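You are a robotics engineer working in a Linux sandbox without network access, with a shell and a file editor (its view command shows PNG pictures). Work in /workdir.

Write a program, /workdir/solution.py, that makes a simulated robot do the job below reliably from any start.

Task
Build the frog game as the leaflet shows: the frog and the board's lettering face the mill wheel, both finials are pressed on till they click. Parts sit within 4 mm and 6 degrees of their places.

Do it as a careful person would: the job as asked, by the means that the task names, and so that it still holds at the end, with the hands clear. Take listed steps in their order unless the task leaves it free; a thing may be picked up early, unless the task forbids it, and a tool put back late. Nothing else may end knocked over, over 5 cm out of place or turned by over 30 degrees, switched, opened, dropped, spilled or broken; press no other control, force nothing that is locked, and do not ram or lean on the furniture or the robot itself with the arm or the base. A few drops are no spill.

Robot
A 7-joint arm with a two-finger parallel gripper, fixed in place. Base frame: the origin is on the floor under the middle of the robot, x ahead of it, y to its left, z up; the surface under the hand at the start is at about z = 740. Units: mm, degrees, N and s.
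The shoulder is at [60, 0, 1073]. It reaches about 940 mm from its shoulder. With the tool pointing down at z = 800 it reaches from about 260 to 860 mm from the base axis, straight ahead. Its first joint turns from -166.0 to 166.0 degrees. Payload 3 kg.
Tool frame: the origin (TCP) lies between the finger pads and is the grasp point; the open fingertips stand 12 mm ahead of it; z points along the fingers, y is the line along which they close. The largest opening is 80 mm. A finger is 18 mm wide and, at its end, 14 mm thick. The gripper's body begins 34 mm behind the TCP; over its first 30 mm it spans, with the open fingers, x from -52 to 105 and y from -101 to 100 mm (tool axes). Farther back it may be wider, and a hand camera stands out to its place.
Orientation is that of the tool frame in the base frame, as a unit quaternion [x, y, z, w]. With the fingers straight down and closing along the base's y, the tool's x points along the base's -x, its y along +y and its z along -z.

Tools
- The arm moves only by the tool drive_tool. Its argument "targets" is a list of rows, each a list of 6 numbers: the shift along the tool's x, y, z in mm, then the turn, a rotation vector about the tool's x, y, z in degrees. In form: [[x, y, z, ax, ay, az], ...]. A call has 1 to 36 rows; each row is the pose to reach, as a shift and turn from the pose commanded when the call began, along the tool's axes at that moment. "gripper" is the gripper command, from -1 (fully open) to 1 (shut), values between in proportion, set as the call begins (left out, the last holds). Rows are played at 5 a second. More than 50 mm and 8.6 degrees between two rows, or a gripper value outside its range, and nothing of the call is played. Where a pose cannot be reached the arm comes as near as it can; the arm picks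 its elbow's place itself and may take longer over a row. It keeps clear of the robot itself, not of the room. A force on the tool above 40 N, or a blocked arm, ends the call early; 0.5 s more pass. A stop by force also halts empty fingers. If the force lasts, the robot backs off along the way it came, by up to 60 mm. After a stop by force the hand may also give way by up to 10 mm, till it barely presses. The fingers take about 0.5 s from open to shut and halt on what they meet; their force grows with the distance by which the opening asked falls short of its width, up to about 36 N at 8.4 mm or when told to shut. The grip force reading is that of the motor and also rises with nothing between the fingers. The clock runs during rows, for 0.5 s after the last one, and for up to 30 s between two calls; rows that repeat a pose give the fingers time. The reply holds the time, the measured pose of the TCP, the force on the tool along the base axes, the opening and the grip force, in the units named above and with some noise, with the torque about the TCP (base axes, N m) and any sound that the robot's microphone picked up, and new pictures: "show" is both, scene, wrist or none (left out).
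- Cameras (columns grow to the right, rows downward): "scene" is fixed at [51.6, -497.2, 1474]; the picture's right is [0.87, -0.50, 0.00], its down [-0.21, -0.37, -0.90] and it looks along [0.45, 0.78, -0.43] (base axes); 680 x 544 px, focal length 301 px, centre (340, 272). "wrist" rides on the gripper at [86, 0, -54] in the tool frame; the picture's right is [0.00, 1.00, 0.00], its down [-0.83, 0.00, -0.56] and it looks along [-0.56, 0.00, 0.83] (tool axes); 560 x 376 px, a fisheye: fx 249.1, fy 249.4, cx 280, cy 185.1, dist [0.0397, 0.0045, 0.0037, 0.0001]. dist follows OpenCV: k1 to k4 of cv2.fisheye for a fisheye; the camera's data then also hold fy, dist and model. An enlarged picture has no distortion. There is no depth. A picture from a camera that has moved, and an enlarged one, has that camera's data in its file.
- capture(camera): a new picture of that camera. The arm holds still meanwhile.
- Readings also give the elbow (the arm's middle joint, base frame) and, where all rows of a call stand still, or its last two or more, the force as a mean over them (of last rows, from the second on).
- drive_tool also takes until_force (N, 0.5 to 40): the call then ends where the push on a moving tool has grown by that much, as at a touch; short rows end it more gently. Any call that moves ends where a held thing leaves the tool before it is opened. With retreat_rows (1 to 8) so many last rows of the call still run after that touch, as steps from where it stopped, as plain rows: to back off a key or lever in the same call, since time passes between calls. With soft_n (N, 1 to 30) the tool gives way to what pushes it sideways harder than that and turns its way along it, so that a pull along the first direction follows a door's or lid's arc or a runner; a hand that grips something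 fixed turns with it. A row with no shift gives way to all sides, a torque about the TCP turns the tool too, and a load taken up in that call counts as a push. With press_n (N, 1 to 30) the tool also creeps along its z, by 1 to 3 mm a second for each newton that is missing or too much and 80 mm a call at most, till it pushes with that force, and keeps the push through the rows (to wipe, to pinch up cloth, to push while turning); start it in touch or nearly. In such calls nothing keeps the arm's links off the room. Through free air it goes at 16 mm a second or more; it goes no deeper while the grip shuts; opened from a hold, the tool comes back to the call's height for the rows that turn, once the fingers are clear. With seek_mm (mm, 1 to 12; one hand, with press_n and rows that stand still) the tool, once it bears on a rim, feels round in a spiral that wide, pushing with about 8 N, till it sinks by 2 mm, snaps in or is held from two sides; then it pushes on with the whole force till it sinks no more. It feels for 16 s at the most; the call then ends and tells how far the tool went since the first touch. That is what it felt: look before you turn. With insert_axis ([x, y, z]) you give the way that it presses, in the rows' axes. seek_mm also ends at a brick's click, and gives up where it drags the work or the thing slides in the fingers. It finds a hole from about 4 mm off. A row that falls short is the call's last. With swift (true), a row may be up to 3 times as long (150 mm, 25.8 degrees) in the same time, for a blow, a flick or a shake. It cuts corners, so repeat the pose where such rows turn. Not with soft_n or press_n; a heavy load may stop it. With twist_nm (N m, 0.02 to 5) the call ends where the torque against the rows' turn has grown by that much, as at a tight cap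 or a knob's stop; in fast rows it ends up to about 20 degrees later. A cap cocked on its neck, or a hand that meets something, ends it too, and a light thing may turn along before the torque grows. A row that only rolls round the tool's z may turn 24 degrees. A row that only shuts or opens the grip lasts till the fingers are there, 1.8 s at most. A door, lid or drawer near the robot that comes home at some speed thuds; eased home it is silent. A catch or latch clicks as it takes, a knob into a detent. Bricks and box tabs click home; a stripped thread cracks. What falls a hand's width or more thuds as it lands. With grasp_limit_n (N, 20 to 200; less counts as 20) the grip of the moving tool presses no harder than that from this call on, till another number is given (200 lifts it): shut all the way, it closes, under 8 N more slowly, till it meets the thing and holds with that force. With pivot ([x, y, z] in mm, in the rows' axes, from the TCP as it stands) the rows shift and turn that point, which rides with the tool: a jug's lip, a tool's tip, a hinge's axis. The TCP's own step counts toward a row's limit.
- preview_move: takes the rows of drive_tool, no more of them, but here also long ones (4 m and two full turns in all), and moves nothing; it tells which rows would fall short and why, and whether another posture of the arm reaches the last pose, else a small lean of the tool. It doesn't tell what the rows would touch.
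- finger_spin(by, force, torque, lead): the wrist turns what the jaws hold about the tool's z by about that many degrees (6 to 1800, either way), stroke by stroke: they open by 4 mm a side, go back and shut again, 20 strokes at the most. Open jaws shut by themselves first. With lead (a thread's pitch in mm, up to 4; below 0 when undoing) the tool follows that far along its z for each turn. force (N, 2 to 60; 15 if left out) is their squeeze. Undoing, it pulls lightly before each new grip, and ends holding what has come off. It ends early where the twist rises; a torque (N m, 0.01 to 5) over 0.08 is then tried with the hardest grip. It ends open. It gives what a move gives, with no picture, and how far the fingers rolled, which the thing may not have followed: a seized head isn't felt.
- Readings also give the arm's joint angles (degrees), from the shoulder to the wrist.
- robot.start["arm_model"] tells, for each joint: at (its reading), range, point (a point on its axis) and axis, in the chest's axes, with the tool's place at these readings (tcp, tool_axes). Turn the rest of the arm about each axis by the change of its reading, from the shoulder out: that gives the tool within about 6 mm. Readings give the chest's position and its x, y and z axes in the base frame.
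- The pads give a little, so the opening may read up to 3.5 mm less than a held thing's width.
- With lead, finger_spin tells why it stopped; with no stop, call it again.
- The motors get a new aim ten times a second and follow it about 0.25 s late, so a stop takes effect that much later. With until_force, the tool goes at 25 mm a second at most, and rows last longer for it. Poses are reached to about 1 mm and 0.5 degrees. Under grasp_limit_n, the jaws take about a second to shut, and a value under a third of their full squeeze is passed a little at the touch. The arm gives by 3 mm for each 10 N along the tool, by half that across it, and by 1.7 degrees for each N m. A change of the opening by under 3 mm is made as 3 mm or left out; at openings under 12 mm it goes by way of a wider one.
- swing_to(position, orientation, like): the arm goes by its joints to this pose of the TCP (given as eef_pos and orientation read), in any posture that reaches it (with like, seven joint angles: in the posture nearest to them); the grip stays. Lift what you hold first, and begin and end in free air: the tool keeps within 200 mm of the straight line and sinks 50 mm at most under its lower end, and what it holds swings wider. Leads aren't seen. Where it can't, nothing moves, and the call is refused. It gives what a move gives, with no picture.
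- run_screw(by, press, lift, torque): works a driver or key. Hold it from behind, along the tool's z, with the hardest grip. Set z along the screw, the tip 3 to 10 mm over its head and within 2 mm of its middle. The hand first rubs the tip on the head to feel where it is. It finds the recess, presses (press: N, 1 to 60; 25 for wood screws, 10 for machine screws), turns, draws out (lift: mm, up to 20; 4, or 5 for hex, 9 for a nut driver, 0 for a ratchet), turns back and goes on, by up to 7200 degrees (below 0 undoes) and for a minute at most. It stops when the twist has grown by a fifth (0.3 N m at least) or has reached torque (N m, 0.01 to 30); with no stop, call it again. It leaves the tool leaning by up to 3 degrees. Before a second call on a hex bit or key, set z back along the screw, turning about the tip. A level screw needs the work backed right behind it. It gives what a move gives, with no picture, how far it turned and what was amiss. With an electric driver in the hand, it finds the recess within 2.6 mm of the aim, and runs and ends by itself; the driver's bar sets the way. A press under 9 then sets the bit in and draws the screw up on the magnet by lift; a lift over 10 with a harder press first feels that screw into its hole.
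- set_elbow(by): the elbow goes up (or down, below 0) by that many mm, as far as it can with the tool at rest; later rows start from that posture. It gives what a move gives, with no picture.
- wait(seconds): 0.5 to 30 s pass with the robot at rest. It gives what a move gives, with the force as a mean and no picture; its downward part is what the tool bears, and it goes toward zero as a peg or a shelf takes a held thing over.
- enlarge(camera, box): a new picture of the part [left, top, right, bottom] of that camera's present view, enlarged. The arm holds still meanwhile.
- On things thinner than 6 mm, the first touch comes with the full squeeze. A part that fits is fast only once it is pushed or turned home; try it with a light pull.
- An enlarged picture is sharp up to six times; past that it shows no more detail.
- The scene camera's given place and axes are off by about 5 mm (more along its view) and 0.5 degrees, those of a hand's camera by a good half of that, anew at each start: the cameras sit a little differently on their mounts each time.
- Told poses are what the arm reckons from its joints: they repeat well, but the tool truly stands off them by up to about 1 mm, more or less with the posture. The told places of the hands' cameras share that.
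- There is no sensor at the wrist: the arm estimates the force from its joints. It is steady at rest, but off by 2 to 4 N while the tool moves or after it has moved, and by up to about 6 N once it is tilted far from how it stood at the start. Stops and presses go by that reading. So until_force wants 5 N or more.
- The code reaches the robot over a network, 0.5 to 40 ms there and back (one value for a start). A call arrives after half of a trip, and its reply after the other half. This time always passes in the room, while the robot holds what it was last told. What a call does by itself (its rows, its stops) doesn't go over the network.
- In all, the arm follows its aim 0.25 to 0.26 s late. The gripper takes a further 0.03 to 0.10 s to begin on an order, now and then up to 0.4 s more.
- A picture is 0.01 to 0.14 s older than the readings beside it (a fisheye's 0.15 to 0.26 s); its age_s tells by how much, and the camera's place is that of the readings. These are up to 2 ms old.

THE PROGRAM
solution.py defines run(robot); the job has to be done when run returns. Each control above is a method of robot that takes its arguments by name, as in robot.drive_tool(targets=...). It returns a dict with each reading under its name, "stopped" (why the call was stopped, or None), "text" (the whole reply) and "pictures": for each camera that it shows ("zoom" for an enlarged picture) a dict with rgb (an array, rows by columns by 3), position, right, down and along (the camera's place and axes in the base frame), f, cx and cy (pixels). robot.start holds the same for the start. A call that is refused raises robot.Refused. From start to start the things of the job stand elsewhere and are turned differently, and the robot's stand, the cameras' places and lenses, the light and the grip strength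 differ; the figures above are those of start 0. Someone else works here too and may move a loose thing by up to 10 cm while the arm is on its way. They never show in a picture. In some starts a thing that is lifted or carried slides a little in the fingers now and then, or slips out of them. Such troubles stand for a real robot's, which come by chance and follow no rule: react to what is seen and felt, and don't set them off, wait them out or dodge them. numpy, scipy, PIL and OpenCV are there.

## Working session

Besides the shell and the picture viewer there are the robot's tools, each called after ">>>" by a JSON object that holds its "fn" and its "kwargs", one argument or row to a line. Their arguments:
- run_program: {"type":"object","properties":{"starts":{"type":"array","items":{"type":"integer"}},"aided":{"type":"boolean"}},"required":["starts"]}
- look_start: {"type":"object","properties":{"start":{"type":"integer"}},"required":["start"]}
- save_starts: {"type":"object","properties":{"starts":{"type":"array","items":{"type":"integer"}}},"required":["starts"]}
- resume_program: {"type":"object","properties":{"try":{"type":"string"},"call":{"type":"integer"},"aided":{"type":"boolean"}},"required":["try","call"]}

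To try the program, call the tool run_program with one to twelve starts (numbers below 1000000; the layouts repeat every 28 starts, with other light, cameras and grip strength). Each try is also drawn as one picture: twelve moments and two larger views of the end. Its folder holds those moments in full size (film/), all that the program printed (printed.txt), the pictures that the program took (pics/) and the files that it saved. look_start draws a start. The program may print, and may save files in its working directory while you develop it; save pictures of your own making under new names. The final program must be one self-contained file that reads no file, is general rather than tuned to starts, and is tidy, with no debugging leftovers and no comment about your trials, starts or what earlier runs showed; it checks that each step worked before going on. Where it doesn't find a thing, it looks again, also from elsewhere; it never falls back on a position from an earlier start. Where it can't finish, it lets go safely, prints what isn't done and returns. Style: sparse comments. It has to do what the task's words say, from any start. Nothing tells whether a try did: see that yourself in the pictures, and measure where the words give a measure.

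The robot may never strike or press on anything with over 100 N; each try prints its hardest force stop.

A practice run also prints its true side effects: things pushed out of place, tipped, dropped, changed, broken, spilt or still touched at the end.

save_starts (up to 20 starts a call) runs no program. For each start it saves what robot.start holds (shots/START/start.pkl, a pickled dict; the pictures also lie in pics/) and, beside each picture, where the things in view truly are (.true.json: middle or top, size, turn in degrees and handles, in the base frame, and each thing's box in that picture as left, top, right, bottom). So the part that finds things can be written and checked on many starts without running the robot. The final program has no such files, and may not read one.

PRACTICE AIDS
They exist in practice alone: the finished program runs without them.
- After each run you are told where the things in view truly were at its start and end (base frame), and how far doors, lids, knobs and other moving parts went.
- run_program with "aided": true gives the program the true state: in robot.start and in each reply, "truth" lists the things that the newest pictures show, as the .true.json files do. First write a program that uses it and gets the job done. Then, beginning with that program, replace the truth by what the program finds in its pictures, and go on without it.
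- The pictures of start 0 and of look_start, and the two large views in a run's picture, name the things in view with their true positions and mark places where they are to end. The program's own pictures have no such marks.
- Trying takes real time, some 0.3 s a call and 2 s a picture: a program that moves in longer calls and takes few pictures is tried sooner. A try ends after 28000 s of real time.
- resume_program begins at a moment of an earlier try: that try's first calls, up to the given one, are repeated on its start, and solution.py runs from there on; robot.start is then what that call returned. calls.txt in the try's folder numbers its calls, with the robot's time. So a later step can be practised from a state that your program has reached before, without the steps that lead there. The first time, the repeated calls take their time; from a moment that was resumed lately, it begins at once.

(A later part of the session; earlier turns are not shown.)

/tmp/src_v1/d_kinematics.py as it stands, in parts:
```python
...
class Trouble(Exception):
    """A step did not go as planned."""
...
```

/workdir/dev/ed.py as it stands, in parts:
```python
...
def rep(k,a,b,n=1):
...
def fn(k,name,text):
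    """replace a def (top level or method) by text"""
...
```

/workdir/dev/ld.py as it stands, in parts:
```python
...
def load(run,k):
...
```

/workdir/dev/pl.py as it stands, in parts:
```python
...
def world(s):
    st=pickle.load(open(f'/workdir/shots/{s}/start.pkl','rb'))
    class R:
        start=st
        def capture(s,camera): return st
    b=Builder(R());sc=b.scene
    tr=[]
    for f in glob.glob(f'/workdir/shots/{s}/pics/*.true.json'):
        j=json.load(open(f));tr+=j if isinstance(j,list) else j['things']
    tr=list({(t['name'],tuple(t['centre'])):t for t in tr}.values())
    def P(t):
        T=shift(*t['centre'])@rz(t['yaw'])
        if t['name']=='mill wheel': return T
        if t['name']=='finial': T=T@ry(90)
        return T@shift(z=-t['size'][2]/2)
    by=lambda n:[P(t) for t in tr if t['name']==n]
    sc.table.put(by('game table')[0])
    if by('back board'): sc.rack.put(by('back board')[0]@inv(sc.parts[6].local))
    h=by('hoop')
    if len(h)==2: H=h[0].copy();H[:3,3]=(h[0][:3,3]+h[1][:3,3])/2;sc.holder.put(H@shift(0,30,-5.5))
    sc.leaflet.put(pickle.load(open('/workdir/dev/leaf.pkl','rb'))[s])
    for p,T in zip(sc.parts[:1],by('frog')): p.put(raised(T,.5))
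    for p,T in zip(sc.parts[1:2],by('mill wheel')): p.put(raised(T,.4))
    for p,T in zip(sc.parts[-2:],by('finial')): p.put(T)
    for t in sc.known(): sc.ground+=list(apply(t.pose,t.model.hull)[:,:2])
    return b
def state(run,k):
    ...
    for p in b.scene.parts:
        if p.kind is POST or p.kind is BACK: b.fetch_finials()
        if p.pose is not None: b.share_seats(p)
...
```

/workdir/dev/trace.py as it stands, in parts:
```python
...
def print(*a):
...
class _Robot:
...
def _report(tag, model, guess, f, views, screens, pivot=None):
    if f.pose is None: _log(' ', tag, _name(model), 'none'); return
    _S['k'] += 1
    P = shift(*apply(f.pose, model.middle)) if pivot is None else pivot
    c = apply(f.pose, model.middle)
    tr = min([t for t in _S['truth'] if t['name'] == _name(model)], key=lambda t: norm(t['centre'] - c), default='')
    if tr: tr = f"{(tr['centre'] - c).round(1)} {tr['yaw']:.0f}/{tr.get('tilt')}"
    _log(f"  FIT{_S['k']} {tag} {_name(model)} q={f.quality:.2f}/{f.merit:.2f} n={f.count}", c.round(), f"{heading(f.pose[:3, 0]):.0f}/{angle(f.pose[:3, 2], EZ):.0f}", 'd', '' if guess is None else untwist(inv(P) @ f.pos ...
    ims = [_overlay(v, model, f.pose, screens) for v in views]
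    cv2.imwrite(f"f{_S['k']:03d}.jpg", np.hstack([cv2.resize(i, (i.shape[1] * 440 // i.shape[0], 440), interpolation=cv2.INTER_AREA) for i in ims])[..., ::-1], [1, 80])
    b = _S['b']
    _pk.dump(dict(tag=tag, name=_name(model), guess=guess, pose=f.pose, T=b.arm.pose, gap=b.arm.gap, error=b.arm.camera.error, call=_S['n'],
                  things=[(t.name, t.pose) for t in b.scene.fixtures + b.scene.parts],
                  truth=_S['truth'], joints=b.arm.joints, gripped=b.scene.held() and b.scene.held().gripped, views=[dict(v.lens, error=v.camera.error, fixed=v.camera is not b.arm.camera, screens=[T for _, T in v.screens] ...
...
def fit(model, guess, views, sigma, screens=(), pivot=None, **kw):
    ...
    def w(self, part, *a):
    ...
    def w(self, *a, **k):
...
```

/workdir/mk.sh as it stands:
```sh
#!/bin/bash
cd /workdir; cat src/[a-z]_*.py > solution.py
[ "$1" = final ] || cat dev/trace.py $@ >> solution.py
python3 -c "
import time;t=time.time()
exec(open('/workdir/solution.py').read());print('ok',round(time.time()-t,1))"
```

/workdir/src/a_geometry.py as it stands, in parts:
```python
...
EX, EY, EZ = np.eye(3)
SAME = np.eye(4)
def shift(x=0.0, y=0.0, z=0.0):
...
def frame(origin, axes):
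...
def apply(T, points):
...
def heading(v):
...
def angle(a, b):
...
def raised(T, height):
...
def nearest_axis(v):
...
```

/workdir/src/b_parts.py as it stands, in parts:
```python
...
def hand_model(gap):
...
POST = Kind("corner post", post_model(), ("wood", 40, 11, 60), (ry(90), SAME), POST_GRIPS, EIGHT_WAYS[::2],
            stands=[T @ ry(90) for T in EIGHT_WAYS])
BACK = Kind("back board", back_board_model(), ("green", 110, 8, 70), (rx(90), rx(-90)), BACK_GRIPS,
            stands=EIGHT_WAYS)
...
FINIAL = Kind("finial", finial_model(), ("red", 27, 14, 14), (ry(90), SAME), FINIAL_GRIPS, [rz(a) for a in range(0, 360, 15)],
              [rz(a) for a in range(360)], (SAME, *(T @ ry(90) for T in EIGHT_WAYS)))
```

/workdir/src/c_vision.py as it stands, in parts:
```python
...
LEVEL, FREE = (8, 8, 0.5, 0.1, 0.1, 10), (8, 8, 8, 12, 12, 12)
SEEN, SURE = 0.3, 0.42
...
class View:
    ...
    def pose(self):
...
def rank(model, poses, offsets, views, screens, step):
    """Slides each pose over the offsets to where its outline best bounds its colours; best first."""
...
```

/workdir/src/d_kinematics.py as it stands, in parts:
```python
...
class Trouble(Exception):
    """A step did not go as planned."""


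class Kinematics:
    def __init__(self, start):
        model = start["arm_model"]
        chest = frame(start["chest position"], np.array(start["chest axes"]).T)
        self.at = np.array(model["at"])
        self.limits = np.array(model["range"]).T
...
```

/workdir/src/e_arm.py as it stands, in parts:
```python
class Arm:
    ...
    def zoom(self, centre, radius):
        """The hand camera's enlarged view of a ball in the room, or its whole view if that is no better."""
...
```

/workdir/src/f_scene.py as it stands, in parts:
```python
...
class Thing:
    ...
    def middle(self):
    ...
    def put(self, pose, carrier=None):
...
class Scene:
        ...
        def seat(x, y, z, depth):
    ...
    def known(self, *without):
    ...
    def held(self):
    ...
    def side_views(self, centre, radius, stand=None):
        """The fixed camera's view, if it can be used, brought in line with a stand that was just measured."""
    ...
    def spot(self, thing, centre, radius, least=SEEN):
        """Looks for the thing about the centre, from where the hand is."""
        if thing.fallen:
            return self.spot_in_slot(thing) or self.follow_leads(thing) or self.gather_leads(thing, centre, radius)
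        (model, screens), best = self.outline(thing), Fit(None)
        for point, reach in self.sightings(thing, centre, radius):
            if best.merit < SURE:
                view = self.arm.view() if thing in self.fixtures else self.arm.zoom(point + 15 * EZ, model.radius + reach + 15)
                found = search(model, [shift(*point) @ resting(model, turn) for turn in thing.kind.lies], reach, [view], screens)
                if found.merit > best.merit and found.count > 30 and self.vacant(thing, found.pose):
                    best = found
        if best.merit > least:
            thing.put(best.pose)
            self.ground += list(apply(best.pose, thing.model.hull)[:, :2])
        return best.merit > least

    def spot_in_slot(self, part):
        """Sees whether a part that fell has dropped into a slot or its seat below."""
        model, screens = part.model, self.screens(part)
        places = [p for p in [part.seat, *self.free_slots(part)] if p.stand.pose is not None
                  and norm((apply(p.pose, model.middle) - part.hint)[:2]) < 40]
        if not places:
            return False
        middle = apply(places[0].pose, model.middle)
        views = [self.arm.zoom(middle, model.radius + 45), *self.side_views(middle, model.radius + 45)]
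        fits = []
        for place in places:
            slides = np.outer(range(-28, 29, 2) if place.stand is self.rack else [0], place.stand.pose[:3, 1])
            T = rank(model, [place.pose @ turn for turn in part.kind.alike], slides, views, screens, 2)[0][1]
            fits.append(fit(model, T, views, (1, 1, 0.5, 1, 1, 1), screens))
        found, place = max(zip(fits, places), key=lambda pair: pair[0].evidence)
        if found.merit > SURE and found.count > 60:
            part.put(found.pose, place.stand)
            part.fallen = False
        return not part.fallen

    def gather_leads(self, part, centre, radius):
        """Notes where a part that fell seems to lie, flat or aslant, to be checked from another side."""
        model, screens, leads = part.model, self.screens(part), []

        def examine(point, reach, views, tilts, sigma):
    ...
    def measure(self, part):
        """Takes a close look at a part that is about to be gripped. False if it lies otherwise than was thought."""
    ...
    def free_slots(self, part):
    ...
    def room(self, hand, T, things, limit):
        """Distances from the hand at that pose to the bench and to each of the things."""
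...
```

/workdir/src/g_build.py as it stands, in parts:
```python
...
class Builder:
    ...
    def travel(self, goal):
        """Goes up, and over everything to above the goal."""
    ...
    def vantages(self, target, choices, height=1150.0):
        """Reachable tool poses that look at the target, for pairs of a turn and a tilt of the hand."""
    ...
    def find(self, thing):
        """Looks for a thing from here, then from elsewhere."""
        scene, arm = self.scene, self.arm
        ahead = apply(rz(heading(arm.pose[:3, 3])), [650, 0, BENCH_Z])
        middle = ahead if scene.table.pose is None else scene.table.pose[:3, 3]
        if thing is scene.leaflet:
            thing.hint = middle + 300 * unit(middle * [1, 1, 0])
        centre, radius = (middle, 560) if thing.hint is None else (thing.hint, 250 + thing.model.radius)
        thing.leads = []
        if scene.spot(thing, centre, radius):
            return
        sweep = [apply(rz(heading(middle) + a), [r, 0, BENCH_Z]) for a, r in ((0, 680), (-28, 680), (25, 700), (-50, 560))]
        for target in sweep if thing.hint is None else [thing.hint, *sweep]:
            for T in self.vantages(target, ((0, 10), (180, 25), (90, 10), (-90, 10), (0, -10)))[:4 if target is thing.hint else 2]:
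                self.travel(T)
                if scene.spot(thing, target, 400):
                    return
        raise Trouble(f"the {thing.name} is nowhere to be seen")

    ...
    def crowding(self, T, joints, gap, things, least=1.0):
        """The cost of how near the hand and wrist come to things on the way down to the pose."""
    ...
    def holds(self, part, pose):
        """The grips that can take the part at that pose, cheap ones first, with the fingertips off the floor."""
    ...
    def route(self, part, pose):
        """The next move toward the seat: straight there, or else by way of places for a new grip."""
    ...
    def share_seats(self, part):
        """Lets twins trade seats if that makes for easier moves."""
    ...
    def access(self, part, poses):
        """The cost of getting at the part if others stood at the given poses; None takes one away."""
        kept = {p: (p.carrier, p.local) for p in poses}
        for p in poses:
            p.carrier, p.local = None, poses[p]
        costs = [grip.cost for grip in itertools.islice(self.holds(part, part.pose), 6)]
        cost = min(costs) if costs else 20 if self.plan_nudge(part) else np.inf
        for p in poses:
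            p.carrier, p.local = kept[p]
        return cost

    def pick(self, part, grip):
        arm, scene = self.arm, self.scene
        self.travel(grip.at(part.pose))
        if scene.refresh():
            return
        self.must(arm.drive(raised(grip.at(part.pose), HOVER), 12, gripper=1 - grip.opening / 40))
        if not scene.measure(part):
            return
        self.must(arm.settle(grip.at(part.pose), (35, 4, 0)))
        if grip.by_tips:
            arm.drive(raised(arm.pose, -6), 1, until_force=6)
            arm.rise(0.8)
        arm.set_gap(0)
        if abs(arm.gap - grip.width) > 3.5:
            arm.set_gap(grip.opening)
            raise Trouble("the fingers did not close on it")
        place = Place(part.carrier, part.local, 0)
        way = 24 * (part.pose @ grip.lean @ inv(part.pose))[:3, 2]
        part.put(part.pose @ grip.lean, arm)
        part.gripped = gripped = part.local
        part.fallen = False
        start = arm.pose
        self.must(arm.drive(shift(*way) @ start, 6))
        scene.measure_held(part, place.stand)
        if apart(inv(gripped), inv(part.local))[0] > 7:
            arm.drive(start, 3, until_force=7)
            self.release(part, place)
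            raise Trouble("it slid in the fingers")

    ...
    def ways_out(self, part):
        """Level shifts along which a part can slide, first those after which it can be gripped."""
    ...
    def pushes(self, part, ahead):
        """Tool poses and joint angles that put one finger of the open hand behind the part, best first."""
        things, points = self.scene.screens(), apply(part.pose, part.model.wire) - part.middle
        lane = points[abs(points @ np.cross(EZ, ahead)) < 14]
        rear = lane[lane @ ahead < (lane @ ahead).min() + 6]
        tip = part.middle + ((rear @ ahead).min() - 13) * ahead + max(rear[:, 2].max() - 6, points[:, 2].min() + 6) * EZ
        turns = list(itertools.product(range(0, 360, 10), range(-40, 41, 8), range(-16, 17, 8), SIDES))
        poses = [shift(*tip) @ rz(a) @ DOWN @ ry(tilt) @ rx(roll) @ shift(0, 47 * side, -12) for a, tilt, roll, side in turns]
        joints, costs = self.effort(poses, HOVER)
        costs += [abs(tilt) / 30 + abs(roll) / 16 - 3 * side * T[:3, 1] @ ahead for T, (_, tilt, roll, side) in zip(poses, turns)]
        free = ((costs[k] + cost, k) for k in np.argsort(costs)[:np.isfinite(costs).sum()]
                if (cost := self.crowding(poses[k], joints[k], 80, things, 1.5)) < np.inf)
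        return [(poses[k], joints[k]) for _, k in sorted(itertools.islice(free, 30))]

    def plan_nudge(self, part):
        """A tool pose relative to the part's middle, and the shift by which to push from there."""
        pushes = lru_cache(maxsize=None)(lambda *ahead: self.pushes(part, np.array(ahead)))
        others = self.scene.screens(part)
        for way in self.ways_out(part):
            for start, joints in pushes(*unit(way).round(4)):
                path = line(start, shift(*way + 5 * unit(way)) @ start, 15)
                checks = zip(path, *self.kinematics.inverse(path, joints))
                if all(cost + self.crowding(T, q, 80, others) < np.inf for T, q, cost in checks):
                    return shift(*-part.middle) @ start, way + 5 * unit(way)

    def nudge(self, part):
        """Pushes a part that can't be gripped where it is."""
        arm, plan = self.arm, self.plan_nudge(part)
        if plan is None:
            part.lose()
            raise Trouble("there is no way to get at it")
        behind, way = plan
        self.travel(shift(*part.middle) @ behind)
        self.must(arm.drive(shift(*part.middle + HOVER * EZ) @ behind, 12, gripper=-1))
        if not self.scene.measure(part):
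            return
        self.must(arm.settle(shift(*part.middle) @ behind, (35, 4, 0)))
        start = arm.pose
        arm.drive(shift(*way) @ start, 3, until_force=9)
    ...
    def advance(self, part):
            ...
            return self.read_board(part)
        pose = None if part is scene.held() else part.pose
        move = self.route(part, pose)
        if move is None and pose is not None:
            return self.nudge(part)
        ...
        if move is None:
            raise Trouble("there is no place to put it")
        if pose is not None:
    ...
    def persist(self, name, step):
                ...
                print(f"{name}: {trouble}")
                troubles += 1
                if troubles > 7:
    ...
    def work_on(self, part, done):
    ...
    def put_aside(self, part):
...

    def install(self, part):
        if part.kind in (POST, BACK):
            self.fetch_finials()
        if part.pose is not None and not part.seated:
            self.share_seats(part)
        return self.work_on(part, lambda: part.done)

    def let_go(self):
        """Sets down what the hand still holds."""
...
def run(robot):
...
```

View /workdir/v/b.jpg

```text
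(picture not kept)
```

View /workdir/v/a.jpg

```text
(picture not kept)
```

```bash
cd /workdir && python3 - <<'E'
import re
L=[l for l in open('runs/021_start38/calls.txt')]
print(L[100:108])
E
grep -n "  #10[0-9] " runs/021_start38/log.txt | cut -c1-60; ulimit -t; rm -rf runs/021_start38/pics runs/021_start38/f[2-9]??.* runs/021_start38/f1???.*; cat > dev/t2.py <<'E'
from top import *
b,d=state('021_start28',44);sc=b.scene
print([(t.name,t.middle.round()) for t in sc.fixtures+sc.parts[3:6]+sc.parts[9:]])
f=sc.parts[10];print(heading(f.pose[:3,2]),world(0).scene.leaflet.middle)
t=time.time()
print([w.round()[:2].tolist() for w in b.ways_out(f)],time.time()-t)
import cProfile
cProfile.run('r=b.plan_nudge(f);print(r)','/tmp/p')
import pstats;pstats.Stats('/tmp/p').sort_stats('cumtime').print_stats(14)
E
cd dev && timeout 550 python3 t2.py | cut -c1-400 | grep -v "^$"
```

```text
['101 132.7 s drive_tool\n', '102 133.4 s drive_tool\n', '103 134.6 s drive_tool\n', '104 135.9 s drive_tool\n', '105 137.0 s drive_tool\n', '106 138.1 s wait\n', '107 138.1 s enlarge\n', '108 138.2 s enlarge\n']
143:  #100 131s drive 5 {'until_force': 9} [664.2, 360.9, 84
144:  #101 133s drive 7 {'until_force': 9} [665.4, 360.9, 81
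145:  #102 133s drive 1 {'until_force': 9} [664.5, 361.9, 81
147:  #103 135s drive 2 {'gripper': 1.0} [665.1, 361.5, 811.
148:  #104 136s drive 5 {} [665.0, 361.4, 833.6] F [-2.2, -0
149:  #105 137s drive 2 {'gripper': 0.5} [665.0, 361.4, 833.
152:  #106 138s wait 0 {'seconds': 0.5} [665.0, 361.4, 833.4
unlimited
[('game table', array([420., 501., 790.])), ('board rack', array([317., 748., 753.])), ('post holder', array([748., 356., 751.])), ('leaflet', array([653., 751., 873.])), ('hoop', array([330., 468., 869.])), ('corner post', array([731., 414., 809.])), ('corner post', array([770., 368., 809.])), ('finial', array([491., 234., 754.])), ('finial', array([613., 595., 754.]))]
-47.13546627301573 [654.77 745.83 873.17]
[[14.0, -15.0], [48.0, -51.0], [75.0, -81.0], [102.0, -110.0]] 13.798523187637329
None
Thu Dec 31 11:12:18 2026    /tmp/p
         12837455 function calls (12837352 primitive calls) in 22.584 seconds
   Ordered by: cumulative time
   List reduced from 231 to 14 due to restriction <14>
   ncalls  tottime  percall  cumtime  percall filename:lineno(function)
        1    0.000    0.000   22.584   22.584 {built-in method builtins.exec}
        1    0.000    0.000   22.583   22.583 <string>:1(<module>)
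        1    0.000    0.000   22.583   22.583 <string>:356(plan_nudge)
        5    0.001    0.000   17.230    3.446 <string>:316(ways_out)
       12    0.000    0.000   17.133    1.428 {built-in method builtins.next}
       16    0.092    0.006   17.132    1.071 <string>:153(holds)
    12759    0.064    0.000   16.759    0.001 <string>:335(room)
   192958    0.108    0.000   16.544    0.000 <string>:337(<genexpr>)
   180708    0.737    0.000   16.450    0.000 <string>:180(distance)
   105189    4.347    0.000   10.952    0.000 <string>:168(clearance)
  1014295    5.927    0.000    5.927    0.000 {method 'reduce' of 'numpy.ufunc' objects}
        1    0.000    0.000    5.329    5.329 <string>:358(<lambda>)
        1    0.045    0.045    5.328    5.328 <string>:342(pushes)
       13    0.006    0.000    5.118    0.394 <string>:133(effort)
```

```bash
cd /workdir && cat > /tmp/e.py <<'E'
import sys,re;sys.path.insert(0,'/workdir/dev')
from ed import *
rep('d','''    """A step did not go as planned."""
''','''    """A step did not go as planned."""
    weight = 1


class Impasse(Trouble):
    """A trouble that trying again will hardly mend."""
    weight = 4
''')
rep('g','troubles += 1','troubles += getattr(trouble, "weight", 1)')
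rep('g','raise Trouble(f"the {thing.name} is nowhere','raise Impasse(f"the {thing.name} is nowhere')
rep('g','raise Trouble("there is no way to get','raise Impasse("there is no way to get')
rep('g','raise Trouble("there is no place','raise Impasse("there is no place')
fn('f','spot_in_slot','''
    def spot_in_slot(self, part):
        """Sees whether a part that fell has dropped into a slot or its seat below."""
        model, screens = part.model, self.screens(part)
        places = [p for p in [part.seat, *self.free_slots(part)] if p.stand.pose is not None
                  and norm((apply(p.pose, model.middle) - part.hint)[:2]) < 40]
        if not places:
            return False
        middle = apply(places[0].pose, model.middle)
        views = [self.arm.zoom(middle, model.radius + 45), *self.side_views(middle, model.radius + 45)]
        fits = []
        for place in places:
            slides = np.outer(range(-28, 29, 2) if place.stand is self.rack else [0], place.stand.pose[:3, 1])
            pivot = frame(raised(place.pose, 8)[:3, 3], place.stand.pose[:3, :3])
            leans = [SAME] if place is part.seat else [turn(a) for turn in (rx, ry) for a in range(-15, 16, 3)]
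            poses = [pivot @ lean @ inv(pivot) @ place.pose @ turn for lean in leans for turn in part.kind.alike]
            T = rank(model, poses, slides, views, screens, 2)[0][1]
            fits.append(fit(model, T, views, (1, 1, 0.5, 2, 2, 1), screens, pivot))
        found, place = max(zip(fits, places), key=lambda pair: pair[0].evidence)
        if found.merit > SURE and found.count > 60:
            part.put(found.pose, place.stand)
            part.fallen = False
        return not part.fallen
''')
rep('g','''        way = 24 * (part.pose @ grip.lean @ inv(part.pose))[:3, 2]
        part.put(part.pose @ grip.lean, arm)
''','''        part.put(part.pose @ grip.lean, arm)
        way = 24 * (part.pose[:3, :3] @ nearest_axis(part.pose[2, :3]) if place.stand else EZ)
''')
rep('g','''        costs = [grip.cost for grip in itertools.islice(self.holds(part, part.pose), 6)]
        cost = min(costs) if costs else 20 if self.plan_nudge(part) else np.inf
''','''        cost = min((grip.cost for grip in itertools.islice(self.holds(part, part.pose), 6)), default=np.inf)
''')
rep('g','The cost of getting at the part if','The cost of gripping the part if')
fn('g','fetch_finials','''
    def fetch_finials(self, part):
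        """Brings in finials that would be out of reach once this part and those after it stand."""
        scene = self.scene
        built = {p: p.seat.pose for p in scene.parts if p.kind is not FINIAL}
        for finial in [p for p in scene.known() if p.kind is FINIAL and not p.seated]:
            posts = [p for p in scene.parts if p.carrier is scene.holder]
            now, later = self.access(finial, {}), self.access(finial, built)
            if now == later == np.inf and self.access(finial, dict.fromkeys(posts)) < np.inf:
                if self.access(finial, {part: built[part]}) < np.inf:
                    continue
                for post in posts:
                    if self.access(finial, {}) == np.inf:
                        self.put_aside(post)
            if later >= now + 4:
                self.put_aside(finial)
''')
fn('g','install','''
    def install(self, part):
        if part.pose is not None and not part.seated:
            self.share_seats(part)
        if part.kind in (POST, BACK):
            self.fetch_finials(part)
        return self.work_on(part, lambda: part.done)
''')
rep('g','''        pose = None if part is scene.held() else part.pose
        move = self.route(part, pose)
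''','''        pose = None if part is scene.held() else part.pose
        move = self.route(part, pose) if pose is None or next(self.holds(part, pose), None) else None
''')
rep('g','''        arm, plan = self.arm, self.plan_nudge(part)
''','''        for T in self.vantages(part.middle, ((0, 20), (180, 25), (0, 10), (90, 10), (-90, 10), (0, 0)))[:1]:
            self.travel(T)
            if not self.scene.measure(part):
                return
        arm, plan = self.arm, self.plan_nudge(part)
''')
rep('g','''        free = ((costs[k] + cost, k) for k''','''        free = ((costs[k] + 3 * cost, k) for k''')
rep('g','80, things, 1.5)) < np.inf)','80, things, -1)) < np.inf)')
rep('g','self.crowding(T, q, 80, others) < np.inf for','self.crowding(T, q, 80, others, -1) < np.inf for')
rep('g','.min() - 13) * ahead + max(rear[:, 2].max() - 6,','.min() - 12) * ahead + max(rear[:, 2].max() - 5,')
rep('dev/pl.py','b.fetch_finials()','b.share_seats(p);b.fetch_finials(p)')
rep('dev/trace.py','''heading(f.pose[:3, 0]):.0f''','''heading(f.pose[:3, 2 * (model is FINIAL.model)]):.0f''')
E
python3 /tmp/e.py && cat > dev/t2.py <<'E'
from top import *
b,d=state('021_start28',44);sc=b.scene
f=sc.parts[10];f.put(load('021_start28',97)['pose']);print(heading(f.pose[:3,2]),f.middle)
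sc.parts[3].put(sc.parts[3].seat.pose)
P=f.pose
for dx,dy in ((0,0),(-2,0),(0,-2)):
    f.put(shift(dx,dy)@P);t=time.time()
    r=b.plan_nudge(f)
    print(round(time.time()-t),r and (r[1],sc.room(hand_model(80),shift(*f.middle)@r[0],sc.screens(),12).round(1)))
for k in (31,45):
    b,d=state('021_start38',k);sc=b.scene;p=sc.parts[2];p.hint=np.array([666,362,800.]);p.fallen=True
    b.arm.zoom=lambda *a:d['views'][0];sc.side_views=lambda *a:d['views'][1:]
    print(sc.spot_in_slot(p),p.pose is not None and (p.middle,angle(p.pose[:3,2],EZ),fit(p.model,p.pose,d['views'],FREE,sc.screens(p)).merit))
E
cd dev && timeout 550 python3 t2.py | cut -c1-400
```

```text
-47.21322499484078 [613.04 595.54 753.67]
11 (array([ 50.95, -55.04,   0.  ]), array([12. , -0.1, 12. , 12. , 12. , 12. , 12. , 12. , 12. , 12. , 12. , 12. , 12. , 12. , 12. ,  2. ]))
8 (array([ 30.57, -33.02,   0.  ]), array([12. ,  1.4, 12. , 12. , 12. , 12. , 12. , 12. , 12. , 12. , 12. , 12. , 12. , 12. , 12. ,  3. ]))
8 (array([ 30.57, -33.02,   0.  ]), array([12. ,  1.7, 12. , 12. , 12. , 12. , 12. , 12. , 12. , 12. , 12. , 12. , 12. , 12. , 12. ,  3. ]))
True (array([671.75, 364.91, 778.81]), np.float64(12.479076762054452), np.float64(0.48458525902175675))
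True (array([671.97, 365.69, 778.58]), np.float64(11.657265293903736), np.float64(0.42083256337374675))
```

```bash
cd /workdir && cat > /tmp/e.py <<'E'
import sys,re;sys.path.insert(0,'/workdir/dev')
from ed import *
rep('f','if found.merit > SURE and found.count > 60:','if found.merit > SEEN + 0.05 and found.count > 60:')
E
python3 /tmp/e.py && ./mk.sh && rm -rf runs/0[01]*/pics runs/020*/pics
```

```text
[0] ok 1.1
```

>>> {"fn": "run_program", "kwargs": {
  "starts": [28,38,44,45],
  "aided": true
}}

```text
start 28: the program ran to its end; ended at 806 s after 619 calls; force stops 0; side effects: none; picture: runs/022_start28/film.png
truly, at the start (base frame, mm): game table middle [421.0, 500.0, 791.0], turned -126.0 degrees; corner post middle [732.0, 413.0, 808.0], turned -49.0 degrees; hoop middle [696.0, 369.0, 779.0], turned -49.0 degrees; corner post middle [771.0, 367.0, 808.0], turned -49.0 degrees; hoop middle [755.0, 301.0, 779.0], turned -49.0 degrees; back board middle [282.0, 782.0, 807.0], turned 46.0 degrees; side board middle [319.0, 746.0, 794.0], turned -44.0 degrees; side board middle [356.0, 710.0, 794.0], turned -44.0 degrees; frog middle [591.0, 348.0, 777.0], turned 55.0 degrees; mill wheel middle [565.0, 170.0, 754.0], turned 142.0 degrees; finial middle [613.0, 595.0, 754.0], turned -30.0 degrees; finial middle [493.0, 233.0, 754.0], turned -175.0 degrees
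truly, at the end (base frame, mm): game table middle [421.0, 500.0, 791.0], turned -126.0 degrees; corner post middle [573.0, 553.0, 853.0], turned 54.0 degrees; hoop middle [424.0, 596.0, 823.0], turned -127.0 degrees; corner post middle [417.0, 339.0, 853.0], turned -36.0 degrees; hoop middle [330.0, 467.0, 823.0], turned -126.0 degrees; back board middle [495.0, 447.0, 869.0], turned -126.0 degrees; side board middle [343.0, 394.0, 856.0], turned -126.0 degrees; side board middle [498.0, 607.0, 856.0], turned -126.0 degrees; frog middle [452.0, 478.0, 847.0], turned -126.0 degrees; mill wheel middle [377.0, 532.0, 833.0], turned 54.0 degrees; finial middle [417.0, 339.0, 923.0], turned -93.0 degrees; finial middle [573.0, 553.0, 923.0], turned -102.0 degrees; board rack middle [319.0, 747.0, 753.0], turned -44.0 degrees; leaflet middle [656.0, 749.0, 873.0], turned -45.0 degrees
[482] finial: it is not where it was
[618] The frog game is built.
[618] end 806s real 1148s cpu 207s

start 38: the program ran to its end; ended at 743 s after 561 calls; force stops 0; side effects: none; picture: runs/022_start38/film.png
truly, at the start (base frame, mm): game table middle [433.0, 502.0, 791.0], turned -100.0 degrees; corner post middle [699.0, 409.0, 808.0], turned -45.0 degrees; hoop middle [667.0, 363.0, 779.0], turned -45.0 degrees; corner post middle [742.0, 366.0, 808.0], turned -45.0 degrees; hoop middle [731.0, 299.0, 779.0], turned -45.0 degrees; back board middle [147.0, 731.0, 807.0], turned 64.0 degrees; side board middle [194.0, 708.0, 794.0], turned -26.0 degrees; side board middle [240.0, 685.0, 794.0], turned -26.0 degrees; frog middle [579.0, 243.0, 777.0], turned 56.0 degrees; mill wheel middle [668.0, 218.0, 754.0], turned -134.0 degrees; finial middle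 [850.0, 272.0, 754.0], turned -21.0 degrees; finial middle [801.0, 488.0, 754.0], turned 94.0 degrees; board rack middle [194.0, 708.0, 753.0], turned -26.0 degrees
truly, at the end (base frame, mm): game table middle [433.0, 502.0, 791.0], turned -100.0 degrees; corner post middle [546.0, 616.0, 853.0], turned -9.0 degrees; hoop middle [393.0, 590.0, 823.0], turned -100.0 degrees; corner post middle [501.0, 356.0, 853.0], turned -10.0 degrees; hoop middle [366.0, 432.0, 823.0], turned 80.0 degrees; back board middle [524.0, 486.0, 869.0], turned -100.0 degrees; side board middle [411.0, 372.0, 856.0], turned -100.0 degrees; side board middle [455.0, 632.0, 856.0], turned -100.0 degrees; frog middle [471.0, 495.0, 847.0], turned -100.0 degrees; mill wheel middle [380.0, 511.0, 833.0], turned -100.0 degrees; finial middle [501.0, 356.0, 923.0], turned -109.0 degrees; finial middle [546.0, 616.0, 923.0], turned -23.0 degrees; leaflet middle [662.0, 751.0, 873.0], turned -34.0 degrees
[561] The frog game is built.
[561] end 743s real 1026s cpu 167s

start 44: the program ran to its end; ended at 571 s after 521 calls; force stops 0; side effects: none; picture: runs/022_start44/film.png
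truly, at the start (base frame, mm): game table middle [288.0, 477.0, 791.0], turned -45.0 degrees; corner post middle [632.0, 391.0, 808.0], turned -50.0 degrees; hoop middle [596.0, 348.0, 779.0], turned -50.0 degrees; corner post middle [670.0, 345.0, 808.0], turned -50.0 degrees; hoop middle [654.0, 279.0, 779.0], turned -50.0 degrees; back board middle [77.0, 699.0, 807.0], turned 44.0 degrees; side board middle [113.0, 662.0, 794.0], turned -46.0 degrees; side board middle [149.0, 624.0, 794.0], turned -46.0 degrees; frog middle [456.0, 559.0, 777.0], turned 26.0 degrees; mill wheel middle [599.0, 97.0, 754.0], turned -110.0 degrees; finial middle [478.0, 275.0, 754.0], turned -65.0 degrees; finial middle [386.0, 239.0, 754.0], turned -1.0 degrees; board rack middle [113.0, 662.0, 753.0], turned -46.0 degrees
truly, at the end (base frame, mm): game table middle [288.0, 477.0, 791.0], turned -45.0 degrees; corner post middle [260.0, 636.0, 853.0], turned 45.0 degrees; hoop middle [194.0, 495.0, 823.0], turned 135.0 degrees; corner post middle [447.0, 448.0, 853.0], turned 135.0 degrees; hoop middle [306.0, 382.0, 823.0], turned -45.0 degrees; back board middle [354.0, 541.0, 869.0], turned -45.0 degrees; side board middle [381.0, 383.0, 856.0], turned -45.0 degrees; side board middle [195.0, 570.0, 856.0], turned -45.0 degrees; frog middle [316.0, 505.0, 847.0], turned -45.0 degrees; mill wheel middle [250.0, 438.0, 833.0], turned -45.0 degrees; finial middle [260.0, 636.0, 923.0], turned -91.0 degrees; finial middle [447.0, 448.0, 923.0], turned -46.0 degrees; board rack middle [113.0, 661.0, 753.0], turned -47.0 degrees; leaflet middle [595.0, 650.0, 873.0], turned -47.0 degrees
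[521] The frog game is built.
[521] end 571s real 811s cpu 73s

start 45: the program ran to its end; ended at 1905 s after 670 calls; force stops 0; side effects: none; picture: runs/022_start45/film.png
truly, at the start (base frame, mm): game table middle [332.0, 614.0, 791.0], turned 36.0 degrees; corner post middle [605.0, 519.0, 808.0], turned -39.0 degrees; hoop middle [578.0, 470.0, 779.0], turned -39.0 degrees; corner post middle [651.0, 481.0, 808.0], turned -39.0 degrees; hoop middle [648.0, 413.0, 779.0], turned -39.0 degrees; back board middle [62.0, 816.0, 807.0], turned 73.0 degrees; side board middle [111.0, 800.0, 794.0], turned -17.0 degrees; side board middle [161.0, 785.0, 794.0], turned -17.0 degrees; frog middle [482.0, 372.0, 777.0], turned 63.0 degrees; mill wheel middle [610.0, 270.0, 754.0], turned 176.0 degrees; finial middle [393.0, 435.0, 754.0], turned 58.0 degrees; finial middle [393.0, 346.0, 754.0], turned -45.0 degrees
truly, at the end (base frame, mm): game table middle [335.0, 616.0, 791.0], turned 36.0 degrees; corner post middle [174.0, 611.0, 853.0], turned 36.0 degrees; hoop middle [302.0, 525.0, 823.0], turned 36.0 degrees; corner post middle [499.0, 730.0, 751.0], turned -87.0 degrees; hoop middle [431.0, 619.0, 823.0], turned 36.0 degrees; back board middle [62.0, 816.0, 807.0], turned 73.0 degrees; side board middle [111.0, 800.0, 794.0], turned -17.0 degrees; side board middle [161.0, 785.0, 794.0], turned -17.0 degrees; frog middle [312.0, 647.0, 847.0], turned 36.0 degrees; mill wheel middle [366.0, 572.0, 833.0], turned -144.0 degrees; finial middle [393.0, 435.0, 754.0], turned 58.0 degrees; finial middle [393.0, 346.0, 754.0], turned -45.0 degrees; leaflet middle [588.0, 847.0, 873.0], turned -31.0 degrees; post holder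 middle [632.0, 465.0, 751.0], turned -39.0 degrees
[206] corner post: it slipped out of the fingers
[387] corner post: it is not where it was
[500] corner post: it is not where it was
[511] corner post: it is not where it was
[623] corner post: it is not where it was
[644] corner post: the fingers did not close on it
[656] corner post: the fingers did not close on it
[668] corner post: the fingers did not close on it
[670] Not done: corner post, back board, side board, side board, finial, finial.
[670] end 1906s real 3053s cpu 1699s
```

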